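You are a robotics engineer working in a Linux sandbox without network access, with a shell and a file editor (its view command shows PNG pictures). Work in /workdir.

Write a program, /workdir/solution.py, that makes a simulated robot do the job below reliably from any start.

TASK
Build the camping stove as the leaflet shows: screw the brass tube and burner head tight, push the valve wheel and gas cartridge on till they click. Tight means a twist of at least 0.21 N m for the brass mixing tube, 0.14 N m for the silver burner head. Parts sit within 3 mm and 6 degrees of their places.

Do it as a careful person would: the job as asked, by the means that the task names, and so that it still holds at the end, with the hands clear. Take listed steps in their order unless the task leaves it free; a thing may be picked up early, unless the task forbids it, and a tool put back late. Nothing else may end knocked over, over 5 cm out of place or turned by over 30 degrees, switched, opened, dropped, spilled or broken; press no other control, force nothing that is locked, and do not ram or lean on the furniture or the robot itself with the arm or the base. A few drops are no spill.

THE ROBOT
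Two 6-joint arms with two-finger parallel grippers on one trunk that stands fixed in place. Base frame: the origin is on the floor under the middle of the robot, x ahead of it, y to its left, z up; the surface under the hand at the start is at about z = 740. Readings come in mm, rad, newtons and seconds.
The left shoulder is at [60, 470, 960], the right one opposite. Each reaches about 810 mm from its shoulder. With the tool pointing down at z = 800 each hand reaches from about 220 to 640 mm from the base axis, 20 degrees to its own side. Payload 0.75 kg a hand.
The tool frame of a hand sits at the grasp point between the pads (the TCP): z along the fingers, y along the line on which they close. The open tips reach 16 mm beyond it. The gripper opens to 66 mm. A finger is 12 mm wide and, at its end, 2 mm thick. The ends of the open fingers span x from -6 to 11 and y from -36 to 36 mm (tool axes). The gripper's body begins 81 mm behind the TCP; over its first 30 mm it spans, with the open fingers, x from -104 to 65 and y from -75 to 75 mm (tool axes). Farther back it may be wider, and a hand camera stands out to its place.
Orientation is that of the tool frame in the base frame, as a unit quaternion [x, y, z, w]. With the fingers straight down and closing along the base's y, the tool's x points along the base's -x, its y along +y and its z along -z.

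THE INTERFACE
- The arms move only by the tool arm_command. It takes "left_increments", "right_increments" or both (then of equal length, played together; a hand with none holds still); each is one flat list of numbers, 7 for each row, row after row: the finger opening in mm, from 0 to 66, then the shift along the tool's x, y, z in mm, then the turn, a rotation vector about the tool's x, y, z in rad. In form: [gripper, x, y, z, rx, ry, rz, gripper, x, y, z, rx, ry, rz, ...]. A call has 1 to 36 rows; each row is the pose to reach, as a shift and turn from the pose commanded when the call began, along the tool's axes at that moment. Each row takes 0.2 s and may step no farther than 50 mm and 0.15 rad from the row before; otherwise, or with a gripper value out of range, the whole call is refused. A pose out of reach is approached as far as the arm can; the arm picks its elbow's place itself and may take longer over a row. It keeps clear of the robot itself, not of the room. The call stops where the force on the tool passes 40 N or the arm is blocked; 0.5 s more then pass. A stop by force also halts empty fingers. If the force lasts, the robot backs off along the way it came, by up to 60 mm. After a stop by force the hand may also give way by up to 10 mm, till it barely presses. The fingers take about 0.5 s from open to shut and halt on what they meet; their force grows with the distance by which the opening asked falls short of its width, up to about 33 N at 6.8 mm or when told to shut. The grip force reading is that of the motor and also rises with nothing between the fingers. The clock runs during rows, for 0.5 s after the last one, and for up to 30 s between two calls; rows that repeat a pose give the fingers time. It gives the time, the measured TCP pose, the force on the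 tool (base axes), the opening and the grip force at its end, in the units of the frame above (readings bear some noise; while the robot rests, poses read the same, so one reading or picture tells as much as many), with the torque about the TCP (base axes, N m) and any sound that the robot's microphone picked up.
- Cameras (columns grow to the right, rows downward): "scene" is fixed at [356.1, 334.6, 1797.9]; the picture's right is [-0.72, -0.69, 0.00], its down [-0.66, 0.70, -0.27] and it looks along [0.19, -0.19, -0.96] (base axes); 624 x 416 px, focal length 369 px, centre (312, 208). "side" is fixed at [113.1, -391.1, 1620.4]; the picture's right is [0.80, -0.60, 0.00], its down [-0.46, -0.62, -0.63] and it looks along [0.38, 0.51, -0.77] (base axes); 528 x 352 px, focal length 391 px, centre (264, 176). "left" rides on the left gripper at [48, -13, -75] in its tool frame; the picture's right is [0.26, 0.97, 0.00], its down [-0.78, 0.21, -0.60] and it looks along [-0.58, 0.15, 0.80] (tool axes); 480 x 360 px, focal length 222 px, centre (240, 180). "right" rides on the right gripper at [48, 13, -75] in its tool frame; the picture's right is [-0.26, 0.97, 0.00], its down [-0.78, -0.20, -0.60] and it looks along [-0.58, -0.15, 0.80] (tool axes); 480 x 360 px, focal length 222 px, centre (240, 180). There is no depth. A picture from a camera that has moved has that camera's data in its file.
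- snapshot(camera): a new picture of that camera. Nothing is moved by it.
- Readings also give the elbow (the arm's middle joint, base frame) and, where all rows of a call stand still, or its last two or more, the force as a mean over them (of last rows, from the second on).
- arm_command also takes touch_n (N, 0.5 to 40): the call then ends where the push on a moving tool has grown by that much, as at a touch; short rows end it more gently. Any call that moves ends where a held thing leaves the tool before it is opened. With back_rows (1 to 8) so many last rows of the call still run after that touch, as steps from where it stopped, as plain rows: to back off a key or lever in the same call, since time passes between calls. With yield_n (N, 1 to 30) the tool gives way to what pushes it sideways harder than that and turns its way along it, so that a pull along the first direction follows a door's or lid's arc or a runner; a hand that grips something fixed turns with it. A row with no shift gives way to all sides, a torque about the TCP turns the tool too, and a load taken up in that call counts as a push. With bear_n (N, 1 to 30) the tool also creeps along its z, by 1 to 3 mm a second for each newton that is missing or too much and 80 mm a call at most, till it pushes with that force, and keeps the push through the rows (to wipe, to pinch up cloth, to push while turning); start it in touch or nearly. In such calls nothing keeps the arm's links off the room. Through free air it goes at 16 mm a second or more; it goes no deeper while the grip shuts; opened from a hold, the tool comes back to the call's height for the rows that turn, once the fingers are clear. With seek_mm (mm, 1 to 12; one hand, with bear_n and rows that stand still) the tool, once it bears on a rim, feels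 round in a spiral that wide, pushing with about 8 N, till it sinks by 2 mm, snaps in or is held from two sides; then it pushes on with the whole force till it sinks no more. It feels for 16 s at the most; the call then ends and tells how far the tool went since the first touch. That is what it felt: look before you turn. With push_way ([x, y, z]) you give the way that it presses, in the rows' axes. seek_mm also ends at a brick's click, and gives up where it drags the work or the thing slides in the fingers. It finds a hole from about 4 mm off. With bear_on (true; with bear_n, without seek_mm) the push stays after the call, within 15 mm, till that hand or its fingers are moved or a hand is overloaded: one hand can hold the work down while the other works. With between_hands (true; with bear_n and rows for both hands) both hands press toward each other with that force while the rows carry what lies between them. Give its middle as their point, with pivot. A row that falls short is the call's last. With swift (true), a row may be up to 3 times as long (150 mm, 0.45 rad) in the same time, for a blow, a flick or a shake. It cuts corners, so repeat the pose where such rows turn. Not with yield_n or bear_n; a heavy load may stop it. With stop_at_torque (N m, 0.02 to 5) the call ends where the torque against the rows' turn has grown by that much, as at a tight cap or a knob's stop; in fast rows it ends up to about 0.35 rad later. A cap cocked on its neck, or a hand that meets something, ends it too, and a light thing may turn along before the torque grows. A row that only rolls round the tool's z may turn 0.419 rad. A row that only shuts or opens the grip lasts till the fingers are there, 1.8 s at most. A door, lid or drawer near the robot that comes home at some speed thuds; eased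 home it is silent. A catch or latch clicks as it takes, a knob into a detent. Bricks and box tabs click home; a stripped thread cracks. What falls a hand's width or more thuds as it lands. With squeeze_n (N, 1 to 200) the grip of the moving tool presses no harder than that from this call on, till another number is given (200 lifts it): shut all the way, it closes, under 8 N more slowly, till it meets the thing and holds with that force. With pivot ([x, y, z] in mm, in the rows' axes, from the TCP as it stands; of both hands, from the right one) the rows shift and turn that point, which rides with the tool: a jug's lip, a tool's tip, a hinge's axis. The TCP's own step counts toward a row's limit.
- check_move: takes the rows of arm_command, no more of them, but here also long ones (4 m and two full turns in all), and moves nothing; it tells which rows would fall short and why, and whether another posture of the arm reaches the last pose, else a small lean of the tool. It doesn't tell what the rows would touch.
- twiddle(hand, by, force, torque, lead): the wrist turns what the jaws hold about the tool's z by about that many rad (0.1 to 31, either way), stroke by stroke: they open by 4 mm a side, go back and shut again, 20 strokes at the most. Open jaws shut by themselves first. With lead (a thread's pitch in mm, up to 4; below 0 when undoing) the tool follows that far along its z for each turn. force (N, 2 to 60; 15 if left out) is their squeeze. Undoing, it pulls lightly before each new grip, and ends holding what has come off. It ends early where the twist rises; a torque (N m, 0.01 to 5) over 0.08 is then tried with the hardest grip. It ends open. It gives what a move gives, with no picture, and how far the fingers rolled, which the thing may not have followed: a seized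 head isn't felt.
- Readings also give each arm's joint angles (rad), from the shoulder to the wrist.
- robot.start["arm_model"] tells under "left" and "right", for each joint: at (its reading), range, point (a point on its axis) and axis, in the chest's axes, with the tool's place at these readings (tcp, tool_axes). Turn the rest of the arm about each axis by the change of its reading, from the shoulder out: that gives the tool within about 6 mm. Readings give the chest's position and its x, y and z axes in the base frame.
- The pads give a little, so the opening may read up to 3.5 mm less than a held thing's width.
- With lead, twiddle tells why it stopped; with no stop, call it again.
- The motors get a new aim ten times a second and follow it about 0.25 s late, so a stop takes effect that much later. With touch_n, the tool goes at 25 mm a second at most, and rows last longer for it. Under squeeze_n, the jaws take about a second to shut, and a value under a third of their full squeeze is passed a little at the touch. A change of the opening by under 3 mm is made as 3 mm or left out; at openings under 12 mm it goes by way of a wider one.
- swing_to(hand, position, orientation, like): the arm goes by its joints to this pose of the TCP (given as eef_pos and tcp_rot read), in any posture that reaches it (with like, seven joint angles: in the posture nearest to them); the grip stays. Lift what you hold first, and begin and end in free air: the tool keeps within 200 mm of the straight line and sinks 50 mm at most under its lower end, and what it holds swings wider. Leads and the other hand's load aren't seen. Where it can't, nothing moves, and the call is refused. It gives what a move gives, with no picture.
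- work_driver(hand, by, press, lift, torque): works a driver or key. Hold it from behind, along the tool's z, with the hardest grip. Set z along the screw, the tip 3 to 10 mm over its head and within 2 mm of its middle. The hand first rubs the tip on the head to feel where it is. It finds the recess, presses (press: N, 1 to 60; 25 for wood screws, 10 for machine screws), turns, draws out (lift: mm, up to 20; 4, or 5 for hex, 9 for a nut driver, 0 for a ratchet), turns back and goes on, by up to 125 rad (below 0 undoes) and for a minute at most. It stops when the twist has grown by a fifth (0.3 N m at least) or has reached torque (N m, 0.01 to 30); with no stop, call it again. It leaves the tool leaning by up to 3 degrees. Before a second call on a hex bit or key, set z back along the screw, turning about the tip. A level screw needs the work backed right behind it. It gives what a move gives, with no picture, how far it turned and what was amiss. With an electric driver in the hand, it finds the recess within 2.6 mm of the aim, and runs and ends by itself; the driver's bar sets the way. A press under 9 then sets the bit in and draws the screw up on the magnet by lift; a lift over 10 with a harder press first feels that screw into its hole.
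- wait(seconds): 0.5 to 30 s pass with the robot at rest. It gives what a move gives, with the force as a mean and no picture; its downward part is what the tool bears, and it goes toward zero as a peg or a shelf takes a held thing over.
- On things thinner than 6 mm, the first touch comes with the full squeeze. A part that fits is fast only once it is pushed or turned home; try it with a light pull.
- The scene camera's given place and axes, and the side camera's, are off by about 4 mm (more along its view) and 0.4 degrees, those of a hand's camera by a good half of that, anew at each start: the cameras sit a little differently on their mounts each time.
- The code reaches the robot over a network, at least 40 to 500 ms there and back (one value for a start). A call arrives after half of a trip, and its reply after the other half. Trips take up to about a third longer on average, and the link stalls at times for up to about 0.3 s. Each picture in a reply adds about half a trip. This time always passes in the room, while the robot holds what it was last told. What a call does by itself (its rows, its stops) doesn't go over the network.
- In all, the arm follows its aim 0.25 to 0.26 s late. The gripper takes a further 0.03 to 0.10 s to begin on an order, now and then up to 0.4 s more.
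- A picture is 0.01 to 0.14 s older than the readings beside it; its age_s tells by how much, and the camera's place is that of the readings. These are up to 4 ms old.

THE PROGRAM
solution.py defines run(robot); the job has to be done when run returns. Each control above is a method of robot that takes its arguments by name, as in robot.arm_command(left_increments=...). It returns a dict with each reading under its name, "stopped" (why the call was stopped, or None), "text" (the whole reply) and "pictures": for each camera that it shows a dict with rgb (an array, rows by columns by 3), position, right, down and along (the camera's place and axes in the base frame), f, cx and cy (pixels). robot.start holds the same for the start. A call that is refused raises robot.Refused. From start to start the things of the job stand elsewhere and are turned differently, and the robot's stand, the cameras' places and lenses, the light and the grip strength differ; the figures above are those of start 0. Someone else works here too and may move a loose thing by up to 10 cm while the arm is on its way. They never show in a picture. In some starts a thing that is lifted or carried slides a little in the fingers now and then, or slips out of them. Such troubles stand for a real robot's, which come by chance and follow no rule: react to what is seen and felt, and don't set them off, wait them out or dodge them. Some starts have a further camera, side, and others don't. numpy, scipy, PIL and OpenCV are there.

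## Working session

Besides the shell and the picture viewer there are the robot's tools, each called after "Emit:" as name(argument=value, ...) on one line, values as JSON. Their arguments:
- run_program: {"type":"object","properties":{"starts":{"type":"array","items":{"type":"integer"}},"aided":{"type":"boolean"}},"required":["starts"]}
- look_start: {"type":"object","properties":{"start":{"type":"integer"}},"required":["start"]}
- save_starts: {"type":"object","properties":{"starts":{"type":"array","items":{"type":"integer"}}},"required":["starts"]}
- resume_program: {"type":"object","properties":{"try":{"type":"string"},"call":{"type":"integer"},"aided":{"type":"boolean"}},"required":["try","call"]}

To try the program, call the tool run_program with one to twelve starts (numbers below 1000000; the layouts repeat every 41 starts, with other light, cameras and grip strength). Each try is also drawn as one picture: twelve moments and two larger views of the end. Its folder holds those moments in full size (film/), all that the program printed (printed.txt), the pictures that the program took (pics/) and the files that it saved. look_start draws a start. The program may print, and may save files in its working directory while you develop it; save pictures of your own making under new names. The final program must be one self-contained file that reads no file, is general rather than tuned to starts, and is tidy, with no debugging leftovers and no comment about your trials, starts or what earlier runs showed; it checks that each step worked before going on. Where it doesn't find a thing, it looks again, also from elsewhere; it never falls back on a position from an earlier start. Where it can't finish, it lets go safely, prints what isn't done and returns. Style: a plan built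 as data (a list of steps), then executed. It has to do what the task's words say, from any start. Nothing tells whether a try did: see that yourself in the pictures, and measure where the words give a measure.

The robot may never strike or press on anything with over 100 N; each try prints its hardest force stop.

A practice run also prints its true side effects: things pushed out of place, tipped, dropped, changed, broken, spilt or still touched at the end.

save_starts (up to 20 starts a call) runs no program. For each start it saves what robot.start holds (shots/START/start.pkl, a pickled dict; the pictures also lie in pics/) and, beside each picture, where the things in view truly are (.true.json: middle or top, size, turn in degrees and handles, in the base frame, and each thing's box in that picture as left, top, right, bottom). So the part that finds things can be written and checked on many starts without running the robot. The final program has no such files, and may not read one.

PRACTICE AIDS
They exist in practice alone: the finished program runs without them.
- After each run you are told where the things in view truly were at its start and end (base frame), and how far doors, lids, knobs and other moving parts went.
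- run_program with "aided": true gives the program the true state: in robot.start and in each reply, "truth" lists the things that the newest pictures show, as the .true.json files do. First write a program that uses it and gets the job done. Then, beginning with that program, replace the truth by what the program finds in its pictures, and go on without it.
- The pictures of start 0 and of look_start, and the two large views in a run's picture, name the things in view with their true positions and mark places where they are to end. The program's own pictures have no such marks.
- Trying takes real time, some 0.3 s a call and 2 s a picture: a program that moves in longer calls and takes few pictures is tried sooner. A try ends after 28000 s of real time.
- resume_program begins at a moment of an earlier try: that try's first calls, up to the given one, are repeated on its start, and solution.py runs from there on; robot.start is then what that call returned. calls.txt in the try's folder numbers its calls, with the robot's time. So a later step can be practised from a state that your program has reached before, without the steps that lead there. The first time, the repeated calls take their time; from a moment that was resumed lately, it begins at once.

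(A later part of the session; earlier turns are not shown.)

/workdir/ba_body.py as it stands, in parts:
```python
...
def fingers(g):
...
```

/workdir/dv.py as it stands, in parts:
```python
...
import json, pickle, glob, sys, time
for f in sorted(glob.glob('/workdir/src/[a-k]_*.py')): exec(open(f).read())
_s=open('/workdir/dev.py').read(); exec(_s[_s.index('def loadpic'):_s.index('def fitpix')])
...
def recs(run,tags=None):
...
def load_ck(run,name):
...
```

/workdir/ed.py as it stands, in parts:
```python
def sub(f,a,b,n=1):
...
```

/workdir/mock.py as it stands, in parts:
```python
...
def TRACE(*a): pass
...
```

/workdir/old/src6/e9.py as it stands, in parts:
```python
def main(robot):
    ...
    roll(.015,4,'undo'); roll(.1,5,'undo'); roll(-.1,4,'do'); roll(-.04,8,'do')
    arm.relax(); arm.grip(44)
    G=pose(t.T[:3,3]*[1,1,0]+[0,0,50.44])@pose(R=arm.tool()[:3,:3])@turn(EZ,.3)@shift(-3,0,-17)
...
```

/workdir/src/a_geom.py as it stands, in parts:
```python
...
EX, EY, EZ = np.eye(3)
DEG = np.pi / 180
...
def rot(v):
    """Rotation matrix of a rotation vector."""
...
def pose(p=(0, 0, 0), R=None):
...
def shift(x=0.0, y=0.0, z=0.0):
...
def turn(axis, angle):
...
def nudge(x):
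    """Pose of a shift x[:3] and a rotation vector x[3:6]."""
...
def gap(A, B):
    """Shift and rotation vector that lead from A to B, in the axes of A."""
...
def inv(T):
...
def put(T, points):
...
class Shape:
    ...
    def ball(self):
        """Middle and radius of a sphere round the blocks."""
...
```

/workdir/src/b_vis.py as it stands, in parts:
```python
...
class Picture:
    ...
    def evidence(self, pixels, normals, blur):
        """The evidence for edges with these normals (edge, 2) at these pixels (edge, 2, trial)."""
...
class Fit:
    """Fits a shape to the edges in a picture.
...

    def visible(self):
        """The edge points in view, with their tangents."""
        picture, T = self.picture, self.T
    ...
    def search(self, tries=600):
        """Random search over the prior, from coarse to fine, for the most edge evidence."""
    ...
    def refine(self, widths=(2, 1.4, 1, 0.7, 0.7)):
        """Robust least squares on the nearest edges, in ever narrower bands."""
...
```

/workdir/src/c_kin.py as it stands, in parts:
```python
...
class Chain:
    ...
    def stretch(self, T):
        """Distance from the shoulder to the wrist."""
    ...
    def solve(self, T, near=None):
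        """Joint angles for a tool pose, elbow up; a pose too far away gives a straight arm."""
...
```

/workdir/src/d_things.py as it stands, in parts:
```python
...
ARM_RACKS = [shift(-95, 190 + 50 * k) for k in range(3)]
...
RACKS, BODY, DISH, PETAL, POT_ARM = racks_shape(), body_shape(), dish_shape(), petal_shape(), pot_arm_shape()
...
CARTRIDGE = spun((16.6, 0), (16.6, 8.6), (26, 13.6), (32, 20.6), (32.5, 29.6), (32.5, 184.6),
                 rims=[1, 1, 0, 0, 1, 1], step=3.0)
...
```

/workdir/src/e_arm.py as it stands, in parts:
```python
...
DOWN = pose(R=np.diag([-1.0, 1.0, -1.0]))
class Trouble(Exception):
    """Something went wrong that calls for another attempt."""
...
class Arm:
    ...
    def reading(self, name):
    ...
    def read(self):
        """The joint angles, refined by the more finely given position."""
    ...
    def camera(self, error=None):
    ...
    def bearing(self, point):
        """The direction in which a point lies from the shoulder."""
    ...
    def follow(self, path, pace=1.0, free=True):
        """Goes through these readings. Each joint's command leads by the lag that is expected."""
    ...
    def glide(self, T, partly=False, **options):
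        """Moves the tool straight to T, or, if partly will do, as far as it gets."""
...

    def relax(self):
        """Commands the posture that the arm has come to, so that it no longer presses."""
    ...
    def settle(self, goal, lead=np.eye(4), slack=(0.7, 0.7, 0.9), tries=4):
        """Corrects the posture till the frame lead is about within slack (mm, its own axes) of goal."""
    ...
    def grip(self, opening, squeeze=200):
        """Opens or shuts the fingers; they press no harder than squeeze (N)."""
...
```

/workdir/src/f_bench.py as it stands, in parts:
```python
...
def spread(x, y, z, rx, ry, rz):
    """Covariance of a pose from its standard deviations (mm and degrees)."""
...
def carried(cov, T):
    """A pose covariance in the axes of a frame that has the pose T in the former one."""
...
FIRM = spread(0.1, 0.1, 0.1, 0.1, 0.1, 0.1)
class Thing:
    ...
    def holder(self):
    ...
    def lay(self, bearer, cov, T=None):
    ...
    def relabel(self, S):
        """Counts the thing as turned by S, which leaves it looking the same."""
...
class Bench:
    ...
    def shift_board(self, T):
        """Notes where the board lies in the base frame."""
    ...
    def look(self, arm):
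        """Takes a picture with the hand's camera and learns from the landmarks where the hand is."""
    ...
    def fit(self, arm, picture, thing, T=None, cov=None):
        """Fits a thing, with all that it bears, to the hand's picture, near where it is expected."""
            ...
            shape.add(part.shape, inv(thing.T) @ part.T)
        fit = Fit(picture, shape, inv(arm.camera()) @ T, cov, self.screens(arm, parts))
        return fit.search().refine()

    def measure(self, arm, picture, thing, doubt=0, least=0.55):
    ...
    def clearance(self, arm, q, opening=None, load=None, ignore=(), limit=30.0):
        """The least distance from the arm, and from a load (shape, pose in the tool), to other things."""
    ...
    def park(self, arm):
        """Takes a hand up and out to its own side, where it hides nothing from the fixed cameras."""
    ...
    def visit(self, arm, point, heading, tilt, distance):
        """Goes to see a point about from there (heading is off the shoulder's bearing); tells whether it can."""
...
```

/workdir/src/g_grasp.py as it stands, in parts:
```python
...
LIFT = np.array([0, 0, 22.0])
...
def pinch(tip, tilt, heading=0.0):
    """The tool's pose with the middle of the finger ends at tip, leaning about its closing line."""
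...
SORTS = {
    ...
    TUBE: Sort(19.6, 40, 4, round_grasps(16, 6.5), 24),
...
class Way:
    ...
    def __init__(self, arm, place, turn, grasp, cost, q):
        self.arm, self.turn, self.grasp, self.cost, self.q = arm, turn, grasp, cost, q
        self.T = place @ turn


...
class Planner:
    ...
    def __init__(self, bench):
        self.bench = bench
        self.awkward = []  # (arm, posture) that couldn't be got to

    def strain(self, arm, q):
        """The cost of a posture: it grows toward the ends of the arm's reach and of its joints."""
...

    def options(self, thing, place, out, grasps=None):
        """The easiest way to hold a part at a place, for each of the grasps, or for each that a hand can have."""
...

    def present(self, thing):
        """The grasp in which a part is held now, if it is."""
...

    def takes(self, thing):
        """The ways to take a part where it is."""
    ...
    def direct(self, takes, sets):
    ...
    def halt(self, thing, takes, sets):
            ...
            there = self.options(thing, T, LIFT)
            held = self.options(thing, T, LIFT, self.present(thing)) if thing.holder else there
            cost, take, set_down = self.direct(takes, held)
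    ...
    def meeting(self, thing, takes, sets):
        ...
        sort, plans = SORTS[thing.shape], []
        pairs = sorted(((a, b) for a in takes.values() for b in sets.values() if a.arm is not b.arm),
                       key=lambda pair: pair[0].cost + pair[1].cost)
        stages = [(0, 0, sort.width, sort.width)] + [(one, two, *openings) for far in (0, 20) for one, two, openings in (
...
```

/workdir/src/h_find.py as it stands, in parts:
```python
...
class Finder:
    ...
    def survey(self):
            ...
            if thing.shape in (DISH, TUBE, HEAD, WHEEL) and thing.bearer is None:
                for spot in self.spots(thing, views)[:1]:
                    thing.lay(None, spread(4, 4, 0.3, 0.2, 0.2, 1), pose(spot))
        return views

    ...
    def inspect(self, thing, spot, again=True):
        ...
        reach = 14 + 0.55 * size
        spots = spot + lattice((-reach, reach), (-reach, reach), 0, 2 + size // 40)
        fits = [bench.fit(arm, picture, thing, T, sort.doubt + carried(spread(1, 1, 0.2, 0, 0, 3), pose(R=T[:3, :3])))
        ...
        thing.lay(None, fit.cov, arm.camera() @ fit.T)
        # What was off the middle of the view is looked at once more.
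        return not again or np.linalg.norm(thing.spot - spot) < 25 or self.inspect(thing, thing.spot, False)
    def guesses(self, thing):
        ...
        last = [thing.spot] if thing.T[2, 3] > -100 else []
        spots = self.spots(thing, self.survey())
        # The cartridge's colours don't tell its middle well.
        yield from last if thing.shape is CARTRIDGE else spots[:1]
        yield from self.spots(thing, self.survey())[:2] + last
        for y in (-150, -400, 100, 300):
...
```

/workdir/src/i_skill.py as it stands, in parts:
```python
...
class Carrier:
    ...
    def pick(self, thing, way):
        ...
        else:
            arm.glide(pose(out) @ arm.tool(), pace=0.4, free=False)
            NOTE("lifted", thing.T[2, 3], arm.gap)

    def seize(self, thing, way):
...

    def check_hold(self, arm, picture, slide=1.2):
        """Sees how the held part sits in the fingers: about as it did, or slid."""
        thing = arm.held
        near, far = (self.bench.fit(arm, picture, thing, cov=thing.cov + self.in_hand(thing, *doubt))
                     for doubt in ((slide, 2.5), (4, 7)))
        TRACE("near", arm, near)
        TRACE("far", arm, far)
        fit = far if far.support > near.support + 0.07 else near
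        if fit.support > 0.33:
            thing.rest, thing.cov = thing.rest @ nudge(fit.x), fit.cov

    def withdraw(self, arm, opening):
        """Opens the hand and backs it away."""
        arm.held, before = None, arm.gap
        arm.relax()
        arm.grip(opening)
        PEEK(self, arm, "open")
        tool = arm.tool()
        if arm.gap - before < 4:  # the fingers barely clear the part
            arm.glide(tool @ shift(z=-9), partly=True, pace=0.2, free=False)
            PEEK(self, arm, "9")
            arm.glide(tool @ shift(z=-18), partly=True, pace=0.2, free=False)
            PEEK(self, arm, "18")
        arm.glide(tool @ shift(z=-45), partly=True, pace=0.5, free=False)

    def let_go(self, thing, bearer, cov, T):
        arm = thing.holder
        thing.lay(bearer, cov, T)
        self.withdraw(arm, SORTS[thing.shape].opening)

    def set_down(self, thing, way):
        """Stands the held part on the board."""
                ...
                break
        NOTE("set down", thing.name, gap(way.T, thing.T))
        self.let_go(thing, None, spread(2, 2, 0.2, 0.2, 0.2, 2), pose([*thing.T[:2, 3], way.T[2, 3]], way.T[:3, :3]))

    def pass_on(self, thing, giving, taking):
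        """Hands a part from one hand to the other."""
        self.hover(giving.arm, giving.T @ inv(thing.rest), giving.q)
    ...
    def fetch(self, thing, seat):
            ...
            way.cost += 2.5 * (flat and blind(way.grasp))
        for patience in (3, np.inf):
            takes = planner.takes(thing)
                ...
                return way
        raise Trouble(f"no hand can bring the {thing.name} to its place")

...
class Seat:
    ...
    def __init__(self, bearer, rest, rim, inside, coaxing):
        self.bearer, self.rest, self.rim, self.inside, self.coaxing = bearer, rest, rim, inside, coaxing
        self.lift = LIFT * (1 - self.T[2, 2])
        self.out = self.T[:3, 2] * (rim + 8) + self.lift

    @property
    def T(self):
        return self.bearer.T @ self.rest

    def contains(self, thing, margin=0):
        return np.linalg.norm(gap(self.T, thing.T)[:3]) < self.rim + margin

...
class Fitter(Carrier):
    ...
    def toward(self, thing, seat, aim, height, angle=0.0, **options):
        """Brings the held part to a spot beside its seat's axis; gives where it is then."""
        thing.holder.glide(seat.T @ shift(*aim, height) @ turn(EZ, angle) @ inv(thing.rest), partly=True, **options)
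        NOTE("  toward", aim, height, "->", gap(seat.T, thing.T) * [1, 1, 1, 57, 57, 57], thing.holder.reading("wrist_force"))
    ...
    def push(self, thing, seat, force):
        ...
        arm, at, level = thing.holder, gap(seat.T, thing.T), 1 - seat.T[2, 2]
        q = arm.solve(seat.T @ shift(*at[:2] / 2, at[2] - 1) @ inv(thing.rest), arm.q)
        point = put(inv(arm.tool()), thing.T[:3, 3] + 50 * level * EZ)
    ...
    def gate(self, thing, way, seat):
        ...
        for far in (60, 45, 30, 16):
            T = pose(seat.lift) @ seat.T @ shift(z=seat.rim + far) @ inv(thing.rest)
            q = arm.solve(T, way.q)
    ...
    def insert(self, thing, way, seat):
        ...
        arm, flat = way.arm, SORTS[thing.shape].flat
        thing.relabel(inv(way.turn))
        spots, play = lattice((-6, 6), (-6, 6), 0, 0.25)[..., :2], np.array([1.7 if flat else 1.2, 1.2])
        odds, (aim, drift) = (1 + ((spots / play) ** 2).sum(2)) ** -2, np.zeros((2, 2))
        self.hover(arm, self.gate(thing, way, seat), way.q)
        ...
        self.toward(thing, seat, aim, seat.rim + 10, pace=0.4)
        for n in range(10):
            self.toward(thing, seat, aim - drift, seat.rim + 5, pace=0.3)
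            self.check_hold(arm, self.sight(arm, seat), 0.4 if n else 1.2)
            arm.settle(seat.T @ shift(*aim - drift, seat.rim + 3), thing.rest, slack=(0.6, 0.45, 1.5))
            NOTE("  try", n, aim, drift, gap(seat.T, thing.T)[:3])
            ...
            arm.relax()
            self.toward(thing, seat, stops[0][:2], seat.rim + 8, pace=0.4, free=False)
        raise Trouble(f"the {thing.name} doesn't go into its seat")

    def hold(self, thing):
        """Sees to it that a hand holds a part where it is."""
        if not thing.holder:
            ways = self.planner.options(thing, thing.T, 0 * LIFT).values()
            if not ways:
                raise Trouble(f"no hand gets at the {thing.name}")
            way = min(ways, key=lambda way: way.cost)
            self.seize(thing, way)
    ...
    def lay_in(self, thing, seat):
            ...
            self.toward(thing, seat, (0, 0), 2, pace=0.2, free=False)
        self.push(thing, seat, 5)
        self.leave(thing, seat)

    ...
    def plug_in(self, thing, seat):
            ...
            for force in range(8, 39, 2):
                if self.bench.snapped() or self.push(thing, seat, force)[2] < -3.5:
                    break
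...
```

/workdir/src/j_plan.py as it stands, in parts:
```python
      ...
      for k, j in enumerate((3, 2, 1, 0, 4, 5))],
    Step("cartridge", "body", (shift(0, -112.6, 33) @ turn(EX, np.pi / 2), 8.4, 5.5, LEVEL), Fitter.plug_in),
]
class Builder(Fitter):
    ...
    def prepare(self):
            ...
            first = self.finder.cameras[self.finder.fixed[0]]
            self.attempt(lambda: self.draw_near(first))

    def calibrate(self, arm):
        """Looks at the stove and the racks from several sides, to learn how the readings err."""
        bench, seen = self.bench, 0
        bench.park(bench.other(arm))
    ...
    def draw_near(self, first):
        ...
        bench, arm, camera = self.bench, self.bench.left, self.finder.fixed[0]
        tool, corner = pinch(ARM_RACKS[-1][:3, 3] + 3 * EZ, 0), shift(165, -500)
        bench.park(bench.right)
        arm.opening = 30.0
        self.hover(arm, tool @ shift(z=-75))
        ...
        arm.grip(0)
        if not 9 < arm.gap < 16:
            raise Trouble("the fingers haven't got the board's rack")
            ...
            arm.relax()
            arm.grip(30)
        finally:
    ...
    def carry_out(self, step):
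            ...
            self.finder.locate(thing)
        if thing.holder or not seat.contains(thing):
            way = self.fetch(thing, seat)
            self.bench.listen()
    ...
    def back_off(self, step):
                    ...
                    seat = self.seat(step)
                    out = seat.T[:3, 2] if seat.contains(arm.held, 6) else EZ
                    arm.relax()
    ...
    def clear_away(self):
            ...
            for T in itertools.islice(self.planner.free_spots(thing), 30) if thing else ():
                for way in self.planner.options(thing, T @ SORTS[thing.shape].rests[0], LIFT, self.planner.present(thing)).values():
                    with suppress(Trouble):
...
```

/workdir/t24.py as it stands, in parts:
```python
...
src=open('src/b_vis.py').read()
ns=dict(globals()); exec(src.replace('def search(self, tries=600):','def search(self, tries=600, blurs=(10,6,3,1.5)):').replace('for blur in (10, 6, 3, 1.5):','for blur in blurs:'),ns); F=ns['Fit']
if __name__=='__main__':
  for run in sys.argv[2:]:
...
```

```bash
cd /workdir; cp -r src old/src9; cat > /tmp/e1.py <<'E'
import sys; sys.path.insert(0,'/workdir')
from ed import *
sub('b_vis','''    def search(self, tries=600):
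        """Random search over the prior, from coarse to fine, for the most edge evidence."""''','''    def search(self, tries=600, blurs=(10, 6, 3, 1.5)):
        """Random search over the prior, from coarse to fine, for the most edge evidence."""''')
sub('b_vis','for blur in (10, 6, 3, 1.5):','for blur in blurs:')
sub('f_bench','''        fit = Fit(picture, shape, inv(arm.camera()) @ T, cov, self.screens(arm, parts))
        return fit.search().refine()
''','''        wide, narrow = (Fit(picture, shape, inv(arm.camera()) @ T, cov, self.screens(arm, parts)) for _ in range(2))
        # Print and clutter may lead the coarse search astray.
        return max(wide.search().refine(), narrow.search(blurs=[1.5]).refine(), key=lambda fit: fit.merit)
''')
sub('b_vis','''    def visible(self):
        """The edge points''','''    @property
    def merit(self):
        return self.support * (self.count > 20) - 0.005 * self.surprise

    def visible(self):
        """The edge points''')
E
cat ed.py; python /tmp/e1.py; cat > t28.py <<'E'
exec(open('dv.py').read())
W=load_ck('035_start87','dish'); B=W.bench; arm=B.right; t=B.things['dish']
for i in (34,38):
  p=recs('035_start87')[i]; arm.q,arm.error=p.q,p.error
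  spot=np.array([-6.,-486,0]); size=t.shape.ball[1]; reach=14+.55*size; sort=SORTS[DISH]; t.lay(None,FIRM,pose(spot))
  for h,loose in ((0,0),(0,spread(0,0,3,8,8,0)),(-15,0)):
    spots=spot+lattice((-reach,reach),(-reach,reach),h,2+size//40); t0=time.time()
    for T in scan(p,arm.camera(),DISH,sort.rests,spots)[:4]:
        f=B.fit(arm,p,t,T,loose+sort.doubt+carried(spread(1,1,.2,0,0,3),pose(R=T[:3,:3]))); X=arm.camera()@f.T
        print(i,h,np.ndim(loose),f'{f.support:.2f} {f.surprise:.1f}',X[:3,3],X[:3,2],round(time.time()-t0,1))
E
python t28.py
```

```text
def sub(f,a,b,n=1):
    f='/workdir/src/'+f; s=open(f).read(); assert s.count(a)>=1,(f,a); open(f,'w').write(s.replace(a,b,n))
def between(f,a,b,new):
    f='/workdir/src/'+f; s=open(f).read(); i=s.index(a); j=s.index(b,i) if b else len(s); open(f,'w').write(s[:i]+new+s[j:])
34 0 0 0.42 1.9 [  -5.57 -507.22    0.32] [-0. -0.  1.] 0.9
34 0 0 0.42 2.1 [  -5.36 -506.88    0.29] [-0. -0.  1.] 1.0
34 0 0 0.42 2.5 [  -5.58 -507.23    0.31] [-0. -0.  1.] 1.1
34 0 0 0.42 3.8 [  -5.57 -507.19    0.29] [-0. -0.  1.] 1.1
34 0 2 0.64 2.4 [  -5.61 -506.49    0.17] [ 0.   -0.22  0.97] 0.8
34 0 2 0.64 2.9 [  -5.61 -506.48    0.18] [ 0.   -0.22  0.97] 0.9
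34 0 2 0.64 2.5 [  -5.61 -506.49    0.17] [ 0.   -0.22  0.97] 1.0
34 0 2 0.64 3.2 [  -5.61 -506.47    0.18] [ 0.   -0.23  0.97] 1.1
34 -15 0 0.43 1.1 [  -4.91 -511.44  -15.  ] [0. 0. 1.] 0.6
34 -15 0 0.43 0.7 [  -4.91 -511.44  -15.  ] [ 0. -0.  1.] 0.7
34 -15 0 0.43 3.7 [  -4.97 -511.35  -14.96] [0. 0. 1.] 0.8
34 -15 0 0.43 3.4 [  -5.   -511.35  -14.98] [ 0. -0.  1.] 0.8
38 0 0 0.43 1.7 [  -5.04 -507.27    0.25] [-0. -0.  1.] 1.0
38 0 0 0.42 2.3 [  -5.05 -507.27    0.21] [-0. -0.  1.] 1.0
38 0 0 0.43 2.2 [  -4.97 -507.13    0.22] [-0. -0.  1.] 1.1
38 0 0 0.35 1.3 [  -5.09 -507.21    0.16] [-0. -0.  1.] 1.2
38 0 2 0.64 2.3 [  -5.11 -506.43    0.01] [ 0.01 -0.22  0.97] 0.8
38 0 2 0.64 2.4 [  -5.11 -506.43    0.01] [ 0.01 -0.22  0.97] 0.9
38 0 2 0.64 2.8 [  -5.12 -506.42    0.02] [ 0.01 -0.22  0.97] 1.0
38 0 2 0.52 2.3 [  -5.13 -506.43   -0.07] [ 0.01 -0.22  0.97] 1.1
38 -15 0 0.42 2.3 [  -4.19 -511.41  -15.  ] [ 0. -0.  1.] 0.6
38 -15 0 0.42 2.2 [  -4.19 -511.39  -15.  ] [ 0. -0.  1.] 0.7
38 -15 0 0.42 3.3 [  -4.18 -511.42  -15.  ] [ 0. -0.  1.] 0.8
38 -15 0 0.32 2.2 [  -4.05 -511.22  -14.94] [0. 0. 1.] 0.8Traceback (most recent call last):
  File "/tmp/e1.py", line 3, in <module>
    sub('b_vis','''    def search(self, tries=600):
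    ~~~^^^^^^^^^^^^^^^^^^^^^^^^^^^^^^^^^^^^^^^^^^^^
            """Random search over the prior, from coarse to fine, for the most edge evidence."""''','''    def search(self, tries=600, blurs=(10, 6, 3, 1.5)):
            ^^^^^^^^^^^^^^^^^^^^^^^^^^^^^^^^^^^^^^^^^^^^^^^^^^^^^^^^^^^^^^^^^^^^^^^^^^^^^^^^^^^^^^^^^^^^^^^^^^^^^^^^^^^^^^^^^^^^^^^^^^^^^^^^^^^^^^^^^^^^^^^^^^
            """Random search over the prior, from coarse to fine, for the most edge evidence."""''')
            ^^^^^^^^^^^^^^^^^^^^^^^^^^^^^^^^^^^^^^^^^^^^^^^^^^^^^^^^^^^^^^^^^^^^^^^^^^^^^^^^^^^^^^^^
  File "/workdir/ed.py", line 2, in sub
    f='/workdir/src/'+f; s=open(f).read(); assert s.count(a)>=1,(f,a); open(f,'w').write(s.replace(a,b,n))
                           ~~~~^^^
FileNotFoundError: [Errno 2] No such file or directory: '/workdir/src/b_vis'
```

```bash
cd /workdir; cat > ed.py <<'E'
def _p(f): return '/workdir/src/'+f+('' if f.endswith('.py') else '.py')
def sub(f,a,b,n=1):
    f=_p(f); s=open(f).read(); assert s.count(a)>=1,(f,a); open(f,'w').write(s.replace(a,b,n))
def between(f,a,b,new):
    f=_p(f); s=open(f).read(); i=s.index(a); j=s.index(b,i) if b else len(s); open(f,'w').write(s[:i]+new+s[j:])
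E
python /tmp/e1.py; cat > /tmp/e2.py <<'E'
import sys; sys.path.insert(0,'/workdir')
from ed import *
# ---- finder
between('h_find','        spots = spot + lattice((-reach, reach)','        # What was off the middle','''        fit, edge = None, max(abs(spot[0]) - 165, abs(spot[1] + 60) - 440) > -35
        # At the board's edge, a part may hang over it, or lie on the table.
        for height, tilt in [(0, 0)] + [(0, 8), (-15, 0)] * int(edge):
            spots = spot + lattice((-reach, reach), (-reach, reach), height, 2 + size // 40)
            doubt = spread(1, 1, 0.2 + 0.3 * tilt, tilt, tilt, 3)
            best = max((bench.fit(arm, picture, thing, T, sort.doubt + carried(doubt, pose(R=T[:3, :3])))
                        for T in scan(picture, arm.camera(), thing.shape, sort.rests, spots)[:4] + before),
                       key=lambda fit: fit.merit, default=None)
            TRACE(thing.name, arm, best) if best else None
            if best and best.count > 30 and best.support > (fit.support + 0.07 if fit else 0.42):
                fit = best
        if fit is None:
            return False
        thing.lay(None, fit.cov, arm.camera() @ fit.T)
''')
sub('h_find','''                for spot in self.spots(thing, views)[:1]:
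                    thing.lay(None, spread(4, 4, 0.3, 0.2, 0.2, 1), pose(spot))
''','''                spots = self.spots(thing, views)
                if spots and (thing.lost or all(np.linalg.norm(spot - thing.spot) > 25 for spot in spots)):
                    thing.lay(None, spread(4, 4, 0.3, 0.2, 0.2, 1), pose(spots[0]))
''')
sub('h_find','''        spots = self.spots(thing, self.survey())
        # The cartridge's colours don't tell its middle well.
        yield from last if thing.shape is CARTRIDGE else spots[:1]
''','''        self.survey()
        yield from [thing.spot] * int(thing.T[2, 3] > -100)
''')
# ---- arm
sub('e_arm','''    def relax(self):''','''    def haul(self):
        """Lifts a load with the arm stretched, and draws it in.

        Shoulder and elbow take turns, because their frictions together read as a force that stops the arm.
        """
        T, shoulder = self.tool(), np.arange(6) == 1
        inward = rot(EZ * self.bearing(T[:3, 3])) @ EX * (535 - self.chain.stretch(self.chain.tool(self.q)))
        goal = self.solve(pose(inward + 35 * EZ) @ T, self.q)
        if goal is None:
            raise Trouble(f"the {self.side} hand can't draw its load in")
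        for q in np.linspace(self.q - 0.035 * shoulder, goal, int(abs(goal - self.q)[2] / 0.07) + 2):
            for moving in (shoulder, ~shoulder):
                self.follow([np.where(moving, q, self.q)], pace=0.4, free=False)
                NOTE("  haul", self.reading("wrist_force"), self.tool()[:3, 3], self.chain.stretch(self.chain.tool(self.q)))
                self.relax()

    def relax(self):''')
# ---- planner
sub('g_grasp','''        self.T = place @ turn
''','''        self.T, self.lean = place @ turn, np.eye(4)
''')
between('g_grasp','    def present(self, thing):','    def takes(self','''    def carries(self, thing, place, out):
        """The way to bring a held part to a place, if there is one; a plate may come leaning a little."""
        key, ways = (thing.holder, None), []
        for angle in (0, 2.5, -2.5) if SORTS[thing.shape].flat else (0,):
            lean = turn(EY, angle * DEG)
            way = self.way(thing.holder, thing, place @ lean, SORTS[thing.shape].turns, inv(thing.rest), out)
            if way:
                way.cost, way.lean = way.cost + abs(angle) / 3, lean
                ways.append(way)
        return {key: min(ways, key=lambda way: way.cost)} if ways else {}

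''')
between('g_grasp','    def options(self, thing, place, out, grasps=None):','    def carries(','''    def options(self, thing, place, out):
        """The easiest way to hold a part at a place, for each hand and grasp."""
        sort, ways = SORTS[thing.shape], {}
        for arm, (k, (grasp, cost)) in itertools.product(self.bench.arms, enumerate(sort.grasps)):
            way = self.way(arm, thing, place, sort.turns, grasp, out)
            if way:
                way.cost += cost / 2
                ways[arm, k] = way
        return ways

''')
sub('g_grasp','held = self.options(thing, T, LIFT, self.present(thing)) if thing.holder else there','held = self.carries(thing, T, LIFT) if thing.holder else there')
sub('g_grasp','''        pairs = sorted(((a, b) for a in takes.values() for b in sets.values() if a.arm is not b.arm),
''','''        # If a held part needs a new grasp, the other hand may keep it meanwhile.
        spare = [Way(self.bench.other(thing.holder), thing.T, np.eye(4), grasp, 8 + cost, None)
                 for grasp, cost in sort.grasps if thing.holder]
        pairs = sorted(((a, b) for a in takes.values() for b in [*sets.values(), *spare] if a.arm is not b.arm),
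''')
sub('g_grasp','''        self.awkward = []  # (arm, posture) that couldn't be got to
''','''        self.awkward = []  # (arm, posture) that couldn't be got to
        self.blocked = []  # spots of the board on which a part wouldn't come down
''')
sub('g_grasp','''            if all(np.linalg.norm(T - S) > 25 for S in given) \\
''','''            if all(np.linalg.norm(T - S) > 25 for S in given) \\
                    and all(np.linalg.norm(T[:3, 3] - spot) > 90 for spot in self.blocked) \\
''')
# ---- carrier
sub('i_skill','''        else:
            arm.glide(pose(out) @ arm.tool(), pace=0.4, free=False)
''','''        elif thing.shape is CARTRIDGE and arm.chain.stretch(arm.chain.tool(arm.q)) > 545:
            arm.haul()
        else:
            arm.glide(pose(out) @ arm.tool(), pace=0.4, free=False)
''')
between('i_skill','    def check_hold(','    def withdraw(','''    def check_hold(self, arm, picture, slide=1.2):
        """Sees how the held part sits in the fingers: about as it did, or slid. A plate shows only its edge."""
        thing, fit = arm.held, None
        for doubt in [(0.3, 0.4)] if SORTS[thing.shape].flat else [(slide, 2.5), (4, 7)]:
            other = self.bench.fit(arm, picture, thing, cov=thing.cov + self.in_hand(thing, *doubt))
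            TRACE("far" if doubt[0] == 4 else "near", arm, other)
            if other.support > (fit.support + 0.07 if fit else 0.33):
                fit = other
        if fit:
            thing.rest, thing.cov = thing.rest @ nudge(fit.x), fit.cov

    def show(self, thing):
        """Holds a plate up for the other hand's camera, which sees its face, and so how it sits in the fingers."""
        bench, arm = self.bench, thing.holder
        other, point = bench.other(arm), put(inv(arm.board), (340, arm.chain.shoulder[1] / 8, 950))
        self.hover(arm, pose(point) @ turn(EZ, arm.bearing(point)) @ DOWN)
        bench.look(arm)
        if bench.visit(other, put(thing.T, thing.shape.ball[0]), 0, 0.2, 190):
            picture, across = bench.look(other), spread(0.8, 0.8, 0.8, 0.4, 0.4, 0.4)
            still, slid = thing.cov + self.in_hand(thing, 0.5, 1), thing.cov + self.in_hand(thing, 5, 12)
            fit = max((bench.fit(other, picture, thing, cov=doubt + 2 * across) for doubt in (still, slid)),
                      key=lambda fit: fit.merit)
            TRACE("shown", other, fit)
            if fit.support > 0.45:
                doubt = still if fit.x @ np.linalg.solve(still + across, fit.x) < 12 else slid
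                gain = doubt @ np.linalg.inv(doubt + across + fit.cov)
                NOTE("  slid" if doubt is slid else "  still", gain @ fit.x * [1, 1, 1, 57, 57, 57])
                thing.rest, thing.cov = thing.rest @ nudge(gain @ fit.x), doubt - gain @ doubt
        bench.park(other)

''')
sub('i_skill','''        NOTE("set down", thing.name, gap(way.T, thing.T))
''','''        NOTE("set down", thing.name, gap(way.T, thing.T))
        if thing.T[2, 3] - way.T[2, 3] > 6 and not SORTS[thing.shape].flat:
            self.planner.blocked.append(way.T[:3, 3])
            raise Trouble(f"the {thing.name} doesn't come down on the board")
''')
between('i_skill','        for patience in (3, np.inf):','        raise Trouble(f"no hand can bring','''        for patience in (3, 50, 50, 50, 50):
            if flat and thing.holder:
                self.show(thing)
            takes = planner.takes(thing)
            if not takes or not sets:
                break
            cost, take, way = planner.direct(takes, planner.carries(thing, seat.T, seat.out) if thing.holder else sets)
            if cost > patience + sum(min(way.cost for way in ways.values()) for ways in (takes, sets)):
                relay, first, stop = (planner.meeting if flat else planner.halt)(thing, takes, sets)
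                NOTE("relay", relay, "direct", cost)
                if relay + 1 < cost:
                    self.pick(thing, first)
                    if flat:
                        self.pass_on(thing, *stop)
                    else:
                        self.set_down(thing, stop)
                    continue
            if not take:
                break
            NOTE("direct", cost, "stretch", way.arm.chain.stretch(way.arm.chain.tool(way.q)), "tilt", np.arccos(-way.grasp[2, 2]) / DEG, "lean", way.lean[0, 2] / DEG)
            if thing.holder:
                return way
            self.pick(thing, take)
''')
# ---- fitter
sub('i_skill','''        self.lift = LIFT * (1 - self.T[2, 2])
''','''        self.lift, self.lean = LIFT * (1 - self.T[2, 2]), np.eye(4)
''')
sub('i_skill','''    def contains(self, thing, margin=0):''','''    def at(self, spot, height, angle=0.0):
        """The pose of a part on its way in: at a spot beside the axis, at a height, turned by an angle."""
        return self.T @ shift(*spot, height) @ turn(EZ, angle) @ self.lean

    def contains(self, thing, margin=0):''')
sub('i_skill','thing.holder.glide(seat.T @ shift(*aim, height) @ turn(EZ, angle) @ inv(thing.rest), partly=True, **options)','thing.holder.glide(seat.at(aim, height, angle) @ inv(thing.rest), partly=True, **options)')
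sub('i_skill','arm.solve(seat.T @ shift(*at[:2] / 2, at[2] - 1) @ inv(thing.rest), arm.q)','arm.solve(seat.at(at[:2] / 2, at[2] - 1) @ inv(thing.rest), arm.q)')
sub('i_skill','T = pose(seat.lift) @ seat.T @ shift(z=seat.rim + far) @ inv(thing.rest)','T = pose(seat.lift) @ seat.at((0, 0), seat.rim + far) @ inv(thing.rest)')
sub('i_skill','arm.settle(seat.T @ shift(*aim - drift, seat.rim + 3), thing.rest,','arm.settle(seat.at(aim - drift, seat.rim + 3), thing.rest,')
sub('i_skill','''        thing.relabel(inv(way.turn))
        spots, play''','''        thing.relabel(inv(way.turn))
        seat.lean = way.lean
        spots, play''')
sub('i_skill','for n in range(10):','for n in range(3 if flat else 8):')
sub('i_skill','''seat.rim + 8, pace=0.4, free=False)
        raise''','''seat.rim + 11, pace=0.4, free=False)
            if flat and abs(stops[-1][2] - seat.rim) > 2.5:  # it has moved in the fingers
                break
        raise''')
sub('i_skill','''        if not thing.holder:
            self.hold(thing)
            self.toward(thing, seat, (0, 0), 2, pace=0.2, free=False)
        self.push(thing, seat, 5)
        self.leave''','''        self.push(thing, seat, 5)
        self.leave''')
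sub('i_skill','self.push(thing, seat, force)[2] < -3.5','self.push(thing, seat, force)[2] < -6')
# ---- plan
sub('j_plan','shift(0, -112.6, 33) @ turn(EX, np.pi / 2), 8.4, 5.5, LEVEL)','shift(0, -116.6, 33) @ turn(EX, np.pi / 2), 8.3, 6.2, LEVEL)')
sub('j_plan','''            self.attempt(lambda: self.draw_near(first))
''','''            self.attempt(lambda: self.draw_near(first))
        for step in PLAN[1:4]:
            with suppress(Trouble):
                self.finder.locate(self.things[step.part])
''')
sub('j_plan','if thing.holder or not seat.contains(thing):\n            way = self.fetch','if thing.holder or step.finish is Fitter.lay_in or not seat.contains(thing):\n            way = self.fetch')
sub('j_plan','seat.contains(arm.held, 6)','seat.contains(arm.held, 20)')
sub('j_plan','self.planner.options(thing, T @ SORTS[thing.shape].rests[0], LIFT, self.planner.present(thing)).values()','self.planner.carries(thing, T @ SORTS[thing.shape].rests[0], LIFT).values()')
sub('j_plan','pinch(ARM_RACKS[-1][:3, 3] + 3 * EZ, 0), shift(165, -500)','pinch(ARM_RACKS[-1][:3, 3] + 5.5 * EZ, -0.6, -np.pi / 2), shift(165, -500)')
sub('j_plan','arm.opening = 30.0','arm.opening = 44.0')
sub('j_plan','if not 9 < arm.gap < 16:','if not 22 < arm.gap < 30:')
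sub('j_plan','arm.grip(30)','arm.grip(44)')
E
python /tmp/e2.py; grep -n "present" src/*.py | head; cat > t29.py <<'E'
exec(open('t19.py').read().split("if __name__")[0])
for x,y in ((508,0),(508,100),(508,150),(558,50),(558,100),(558,200)):
    B,P,T=setup(400,y); B.shift_board(shift(x,y,755)); arm=B.left; arm.opening=44
    for tilt,h in ((-.6,-np.pi/2),(-.45,-np.pi/2),(-.3,-np.pi/2),(0,-np.pi/2)):
        tool=pinch(ARM_RACKS[-1][:3,3]+5.5*EZ,tilt,h); o=[]
        for back,op in((75,44),(20,44),(0,44),(0,27)):
            q=arm.solve(tool@shift(z=-back)); o.append('--' if q is None else f'{B.clearance(arm,q,op,ignore=[T["board"]]):.0f}')
        c=shift(165,-500); q2=arm.solve(c@turn(EZ,.1)@inv(c)@tool,q)
        print(x,y,tilt,o,q,q2)
E
python t29.py; cat mk2.sh; cat src/e14.py
```

```text
src/e_arm.py:19:    board (3), the camera's seat (6), and what is left in the present posture (6).
src/e_arm.py:257:        """The readings that best bring the frame lead (in the tool) to goal, and the present misfit.
508 0 -0.6 ['30', '11', '5', '5'] [ 0.17  0.51  2.07  0.99  0.73 -2.22] [ 0.33  0.37  2.38  1.39  0.55 -2.42]
508 0 -0.45 ['24', '5', '-1', '-2'] [ 0.25  0.47  2.05  0.77  0.65 -1.95] [ 0.42  0.34  2.33  1.05  0.45 -2.01]
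508 0 -0.3 ['15', '-3', '-8', '-10'] [ 0.33  0.46  2.01  0.49  0.63 -1.64] [ 0.51  0.33  2.27  0.61  0.44 -1.51]
508 0 0 ['11', '-8', '-8', '-10'] [ 0.48  0.49  1.9  -0.    0.75 -1.09] [ 0.66  0.38  2.11  0.    0.65 -0.81]
508 100 -0.6 ['30', '11', '5', '5'] [-0.11  0.5   2.08  0.85  0.84 -2.36] [-0.03  0.35  2.43  1.15  0.67 -2.54]
508 100 -0.45 ['24', '5', '-1', '-2'] [-0.03  0.45  2.09  0.7   0.74 -2.16] [ 0.07  0.29  2.42  0.96  0.55 -2.26]
508 100 -0.3 ['15', '-3', '-8', '-10'] [ 0.05  0.42  2.09  0.49  0.67 -1.91] [ 0.18  0.26  2.4   0.66  0.48 -1.88]
508 100 0 ['11', '-8', '-8', '-10'] [ 0.23  0.41  2.05 -0.    0.67 -1.34] [ 0.39  0.28  2.31  0.    0.55 -1.08]
508 150 -0.6 ['30', '11', '5', '5'] [-0.25  0.52  2.05  0.77  0.91 -2.4 ] [-0.22  0.36  2.41  1.    0.73 -2.57]
508 150 -0.45 ['24', '5', '-1', '-2'] [-0.17  0.46  2.07  0.64  0.8  -2.24] [-0.12  0.3   2.42  0.86  0.61 -2.34]
508 150 -0.3 ['15', '-3', '-8', '-10'] [-0.09  0.42  2.09  0.47  0.71 -2.02] [-0.    0.26  2.42  0.63  0.53 -2.03]
508 150 0 ['11', '-8', '-8', '-10'] [ 0.09  0.4   2.09 -0.    0.66 -1.48] [ 0.22  0.25  2.36  0.    0.53 -1.25]
558 50 -0.6 ['30', '11', '5', '5'] [ 0.03  0.59  1.88  0.85  0.85 -2.18] [ 0.13  0.43  2.24  1.13  0.65 -2.33]
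558 50 -0.45 ['24', '5', '-1', '-2'] [ 0.1   0.56  1.87  0.66  0.78 -1.97] [ 0.22  0.39  2.21  0.88  0.57 -2.01]
558 50 -0.3 ['15', '-3', '-8', '-10'] [ 0.17  0.54  1.86  0.44  0.75 -1.73] [ 0.3   0.38  2.17  0.56  0.54 -1.64]
558 50 0 ['11', '-8', '-8', '-10'] [ 0.32  0.55  1.78 -0.    0.81 -1.25] [ 0.46  0.42  2.05  0.    0.68 -1.01]
558 100 -0.6 ['30', '11', '5', '5'] [-0.1   0.6   1.87  0.79  0.91 -2.24] [-0.03  0.43  2.25  1.03  0.71 -2.39]
558 100 -0.45 ['24', '5', '-1', '-2'] [-0.03  0.55  1.88  0.63  0.83 -2.06] [ 0.06  0.38  2.24  0.83  0.62 -2.13]
558 100 -0.3 ['15', '-3', '-8', '-10'] [ 0.05  0.52  1.88  0.44  0.77 -1.84] [ 0.15  0.36  2.21  0.56  0.57 -1.8 ]
558 100 0 ['11', '-8', '-8', '-10'] [ 0.2   0.52  1.84 -0.    0.78 -1.37] [ 0.33  0.38  2.13  0.    0.64 -1.14]
558 200 -0.6 ['30', '11', '5', '5'] [-0.33  0.64  1.77  0.66  1.05 -2.34] [-0.33  0.46  2.18  0.82  0.85 -2.46]
558 200 -0.45 ['24', '5', '-1', '-2'] [-0.27  0.58  1.81  0.54  0.95 -2.21] [-0.25  0.4   2.2   0.69  0.74 -2.28]
558 200 -0.3 ['15', '-3', '-8', '-10'] [-0.2   0.54  1.85  0.39  0.85 -2.04] [-0.16  0.36  2.21  0.51  0.65 -2.05]
558 200 0 ['11', '-8', '-8', '-10'] [-0.04  0.5   1.88 -0.    0.76 -1.61] [ 0.04  0.34  2.2   0.    0.6  -1.43]
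#!/bin/bash
export OMP_NUM_THREADS=1; k=0
for n in "$@"; do k=$((k+1)); mkdir -p v/m$k; (cd v/m$k; ln -sf ../../shots ../../solution.py .; python ../../mock.py $n; grep -E "route|TROUBLE|Error|line" notes.txt | cut -c1-150 | head -24) > v/o$k.txt 2>&1 & done; wait; for j in $(seq $k); do cat v/o$j.txt; done
main=final_run
```

```bash
cd /workdir && ls && ls src && wc -l src/*.py && cat mk.sh && cat mk2.sh
```

```text
ba.py
ba_body.py
ba_dish.py
ba_finger.py
ba_plate.py
dev.py
dv.py
ed.py
ins.py
mk.sh
mk2.sh
mock.py
mont.py
old
ortho.py
p.py
pics
rev.py
runs
shots
solution.py
src
start0
summ.py
t.py
t10.py
t11.py
t12.py
t13.py
t14.py
t15.py
t16.py
t17.py
t18.py
t19.py
t2.py
t20.py
t21.py
t22.py
t23.py
t24.py
t25.py
t26.py
t27.py
t28.py
t29.py
t3.py
t4.py
t5.py
t6.py
t7.py
t8.py
t9.py
v
vf.py
a_geom.py
b_vis.py
c_kin.py
d_things.py
e14.py
e15.py
e16.py
e17.py
e_arm.py
explib.py
f_bench.py
g_grasp.py
h_find.py
i_skill.py
j_plan.py
x_dev.py
x_exp.py
   225 src/a_geom.py
   172 src/b_vis.py
    78 src/c_kin.py
   124 src/d_things.py
     1 src/e14.py
    45 src/e15.py
    17 src/e16.py
    17 src/e17.py
   287 src/e_arm.py
    41 src/explib.py
   238 src/f_bench.py
   248 src/g_grasp.py
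   186 src/h_find.py
   473 src/i_skill.py
   175 src/j_plan.py
    60 src/x_dev.py
    49 src/x_exp.py
  2436 total
#!/bin/bash
cd /workdir; cat src/a_geom.py src/b_vis.py src/c_kin.py src/d_things.py src/e_arm.py src/f_bench.py $(ls src/[g-k]_*.py 2>/dev/null) src/x_dev.py src/$1.py > solution.py; python -c "exec(open('solution.py').read())"
#!/bin/bash
export OMP_NUM_THREADS=1; k=0
for n in "$@"; do k=$((k+1)); mkdir -p v/m$k; (cd v/m$k; ln -sf ../../shots ../../solution.py .; python ../../mock.py $n; grep -E "route|TROUBLE|Error|line" notes.txt | cut -c1-150 | head -24) > v/o$k.txt 2>&1 & done; wait; for j in $(seq $k); do cat v/o$j.txt; done
```

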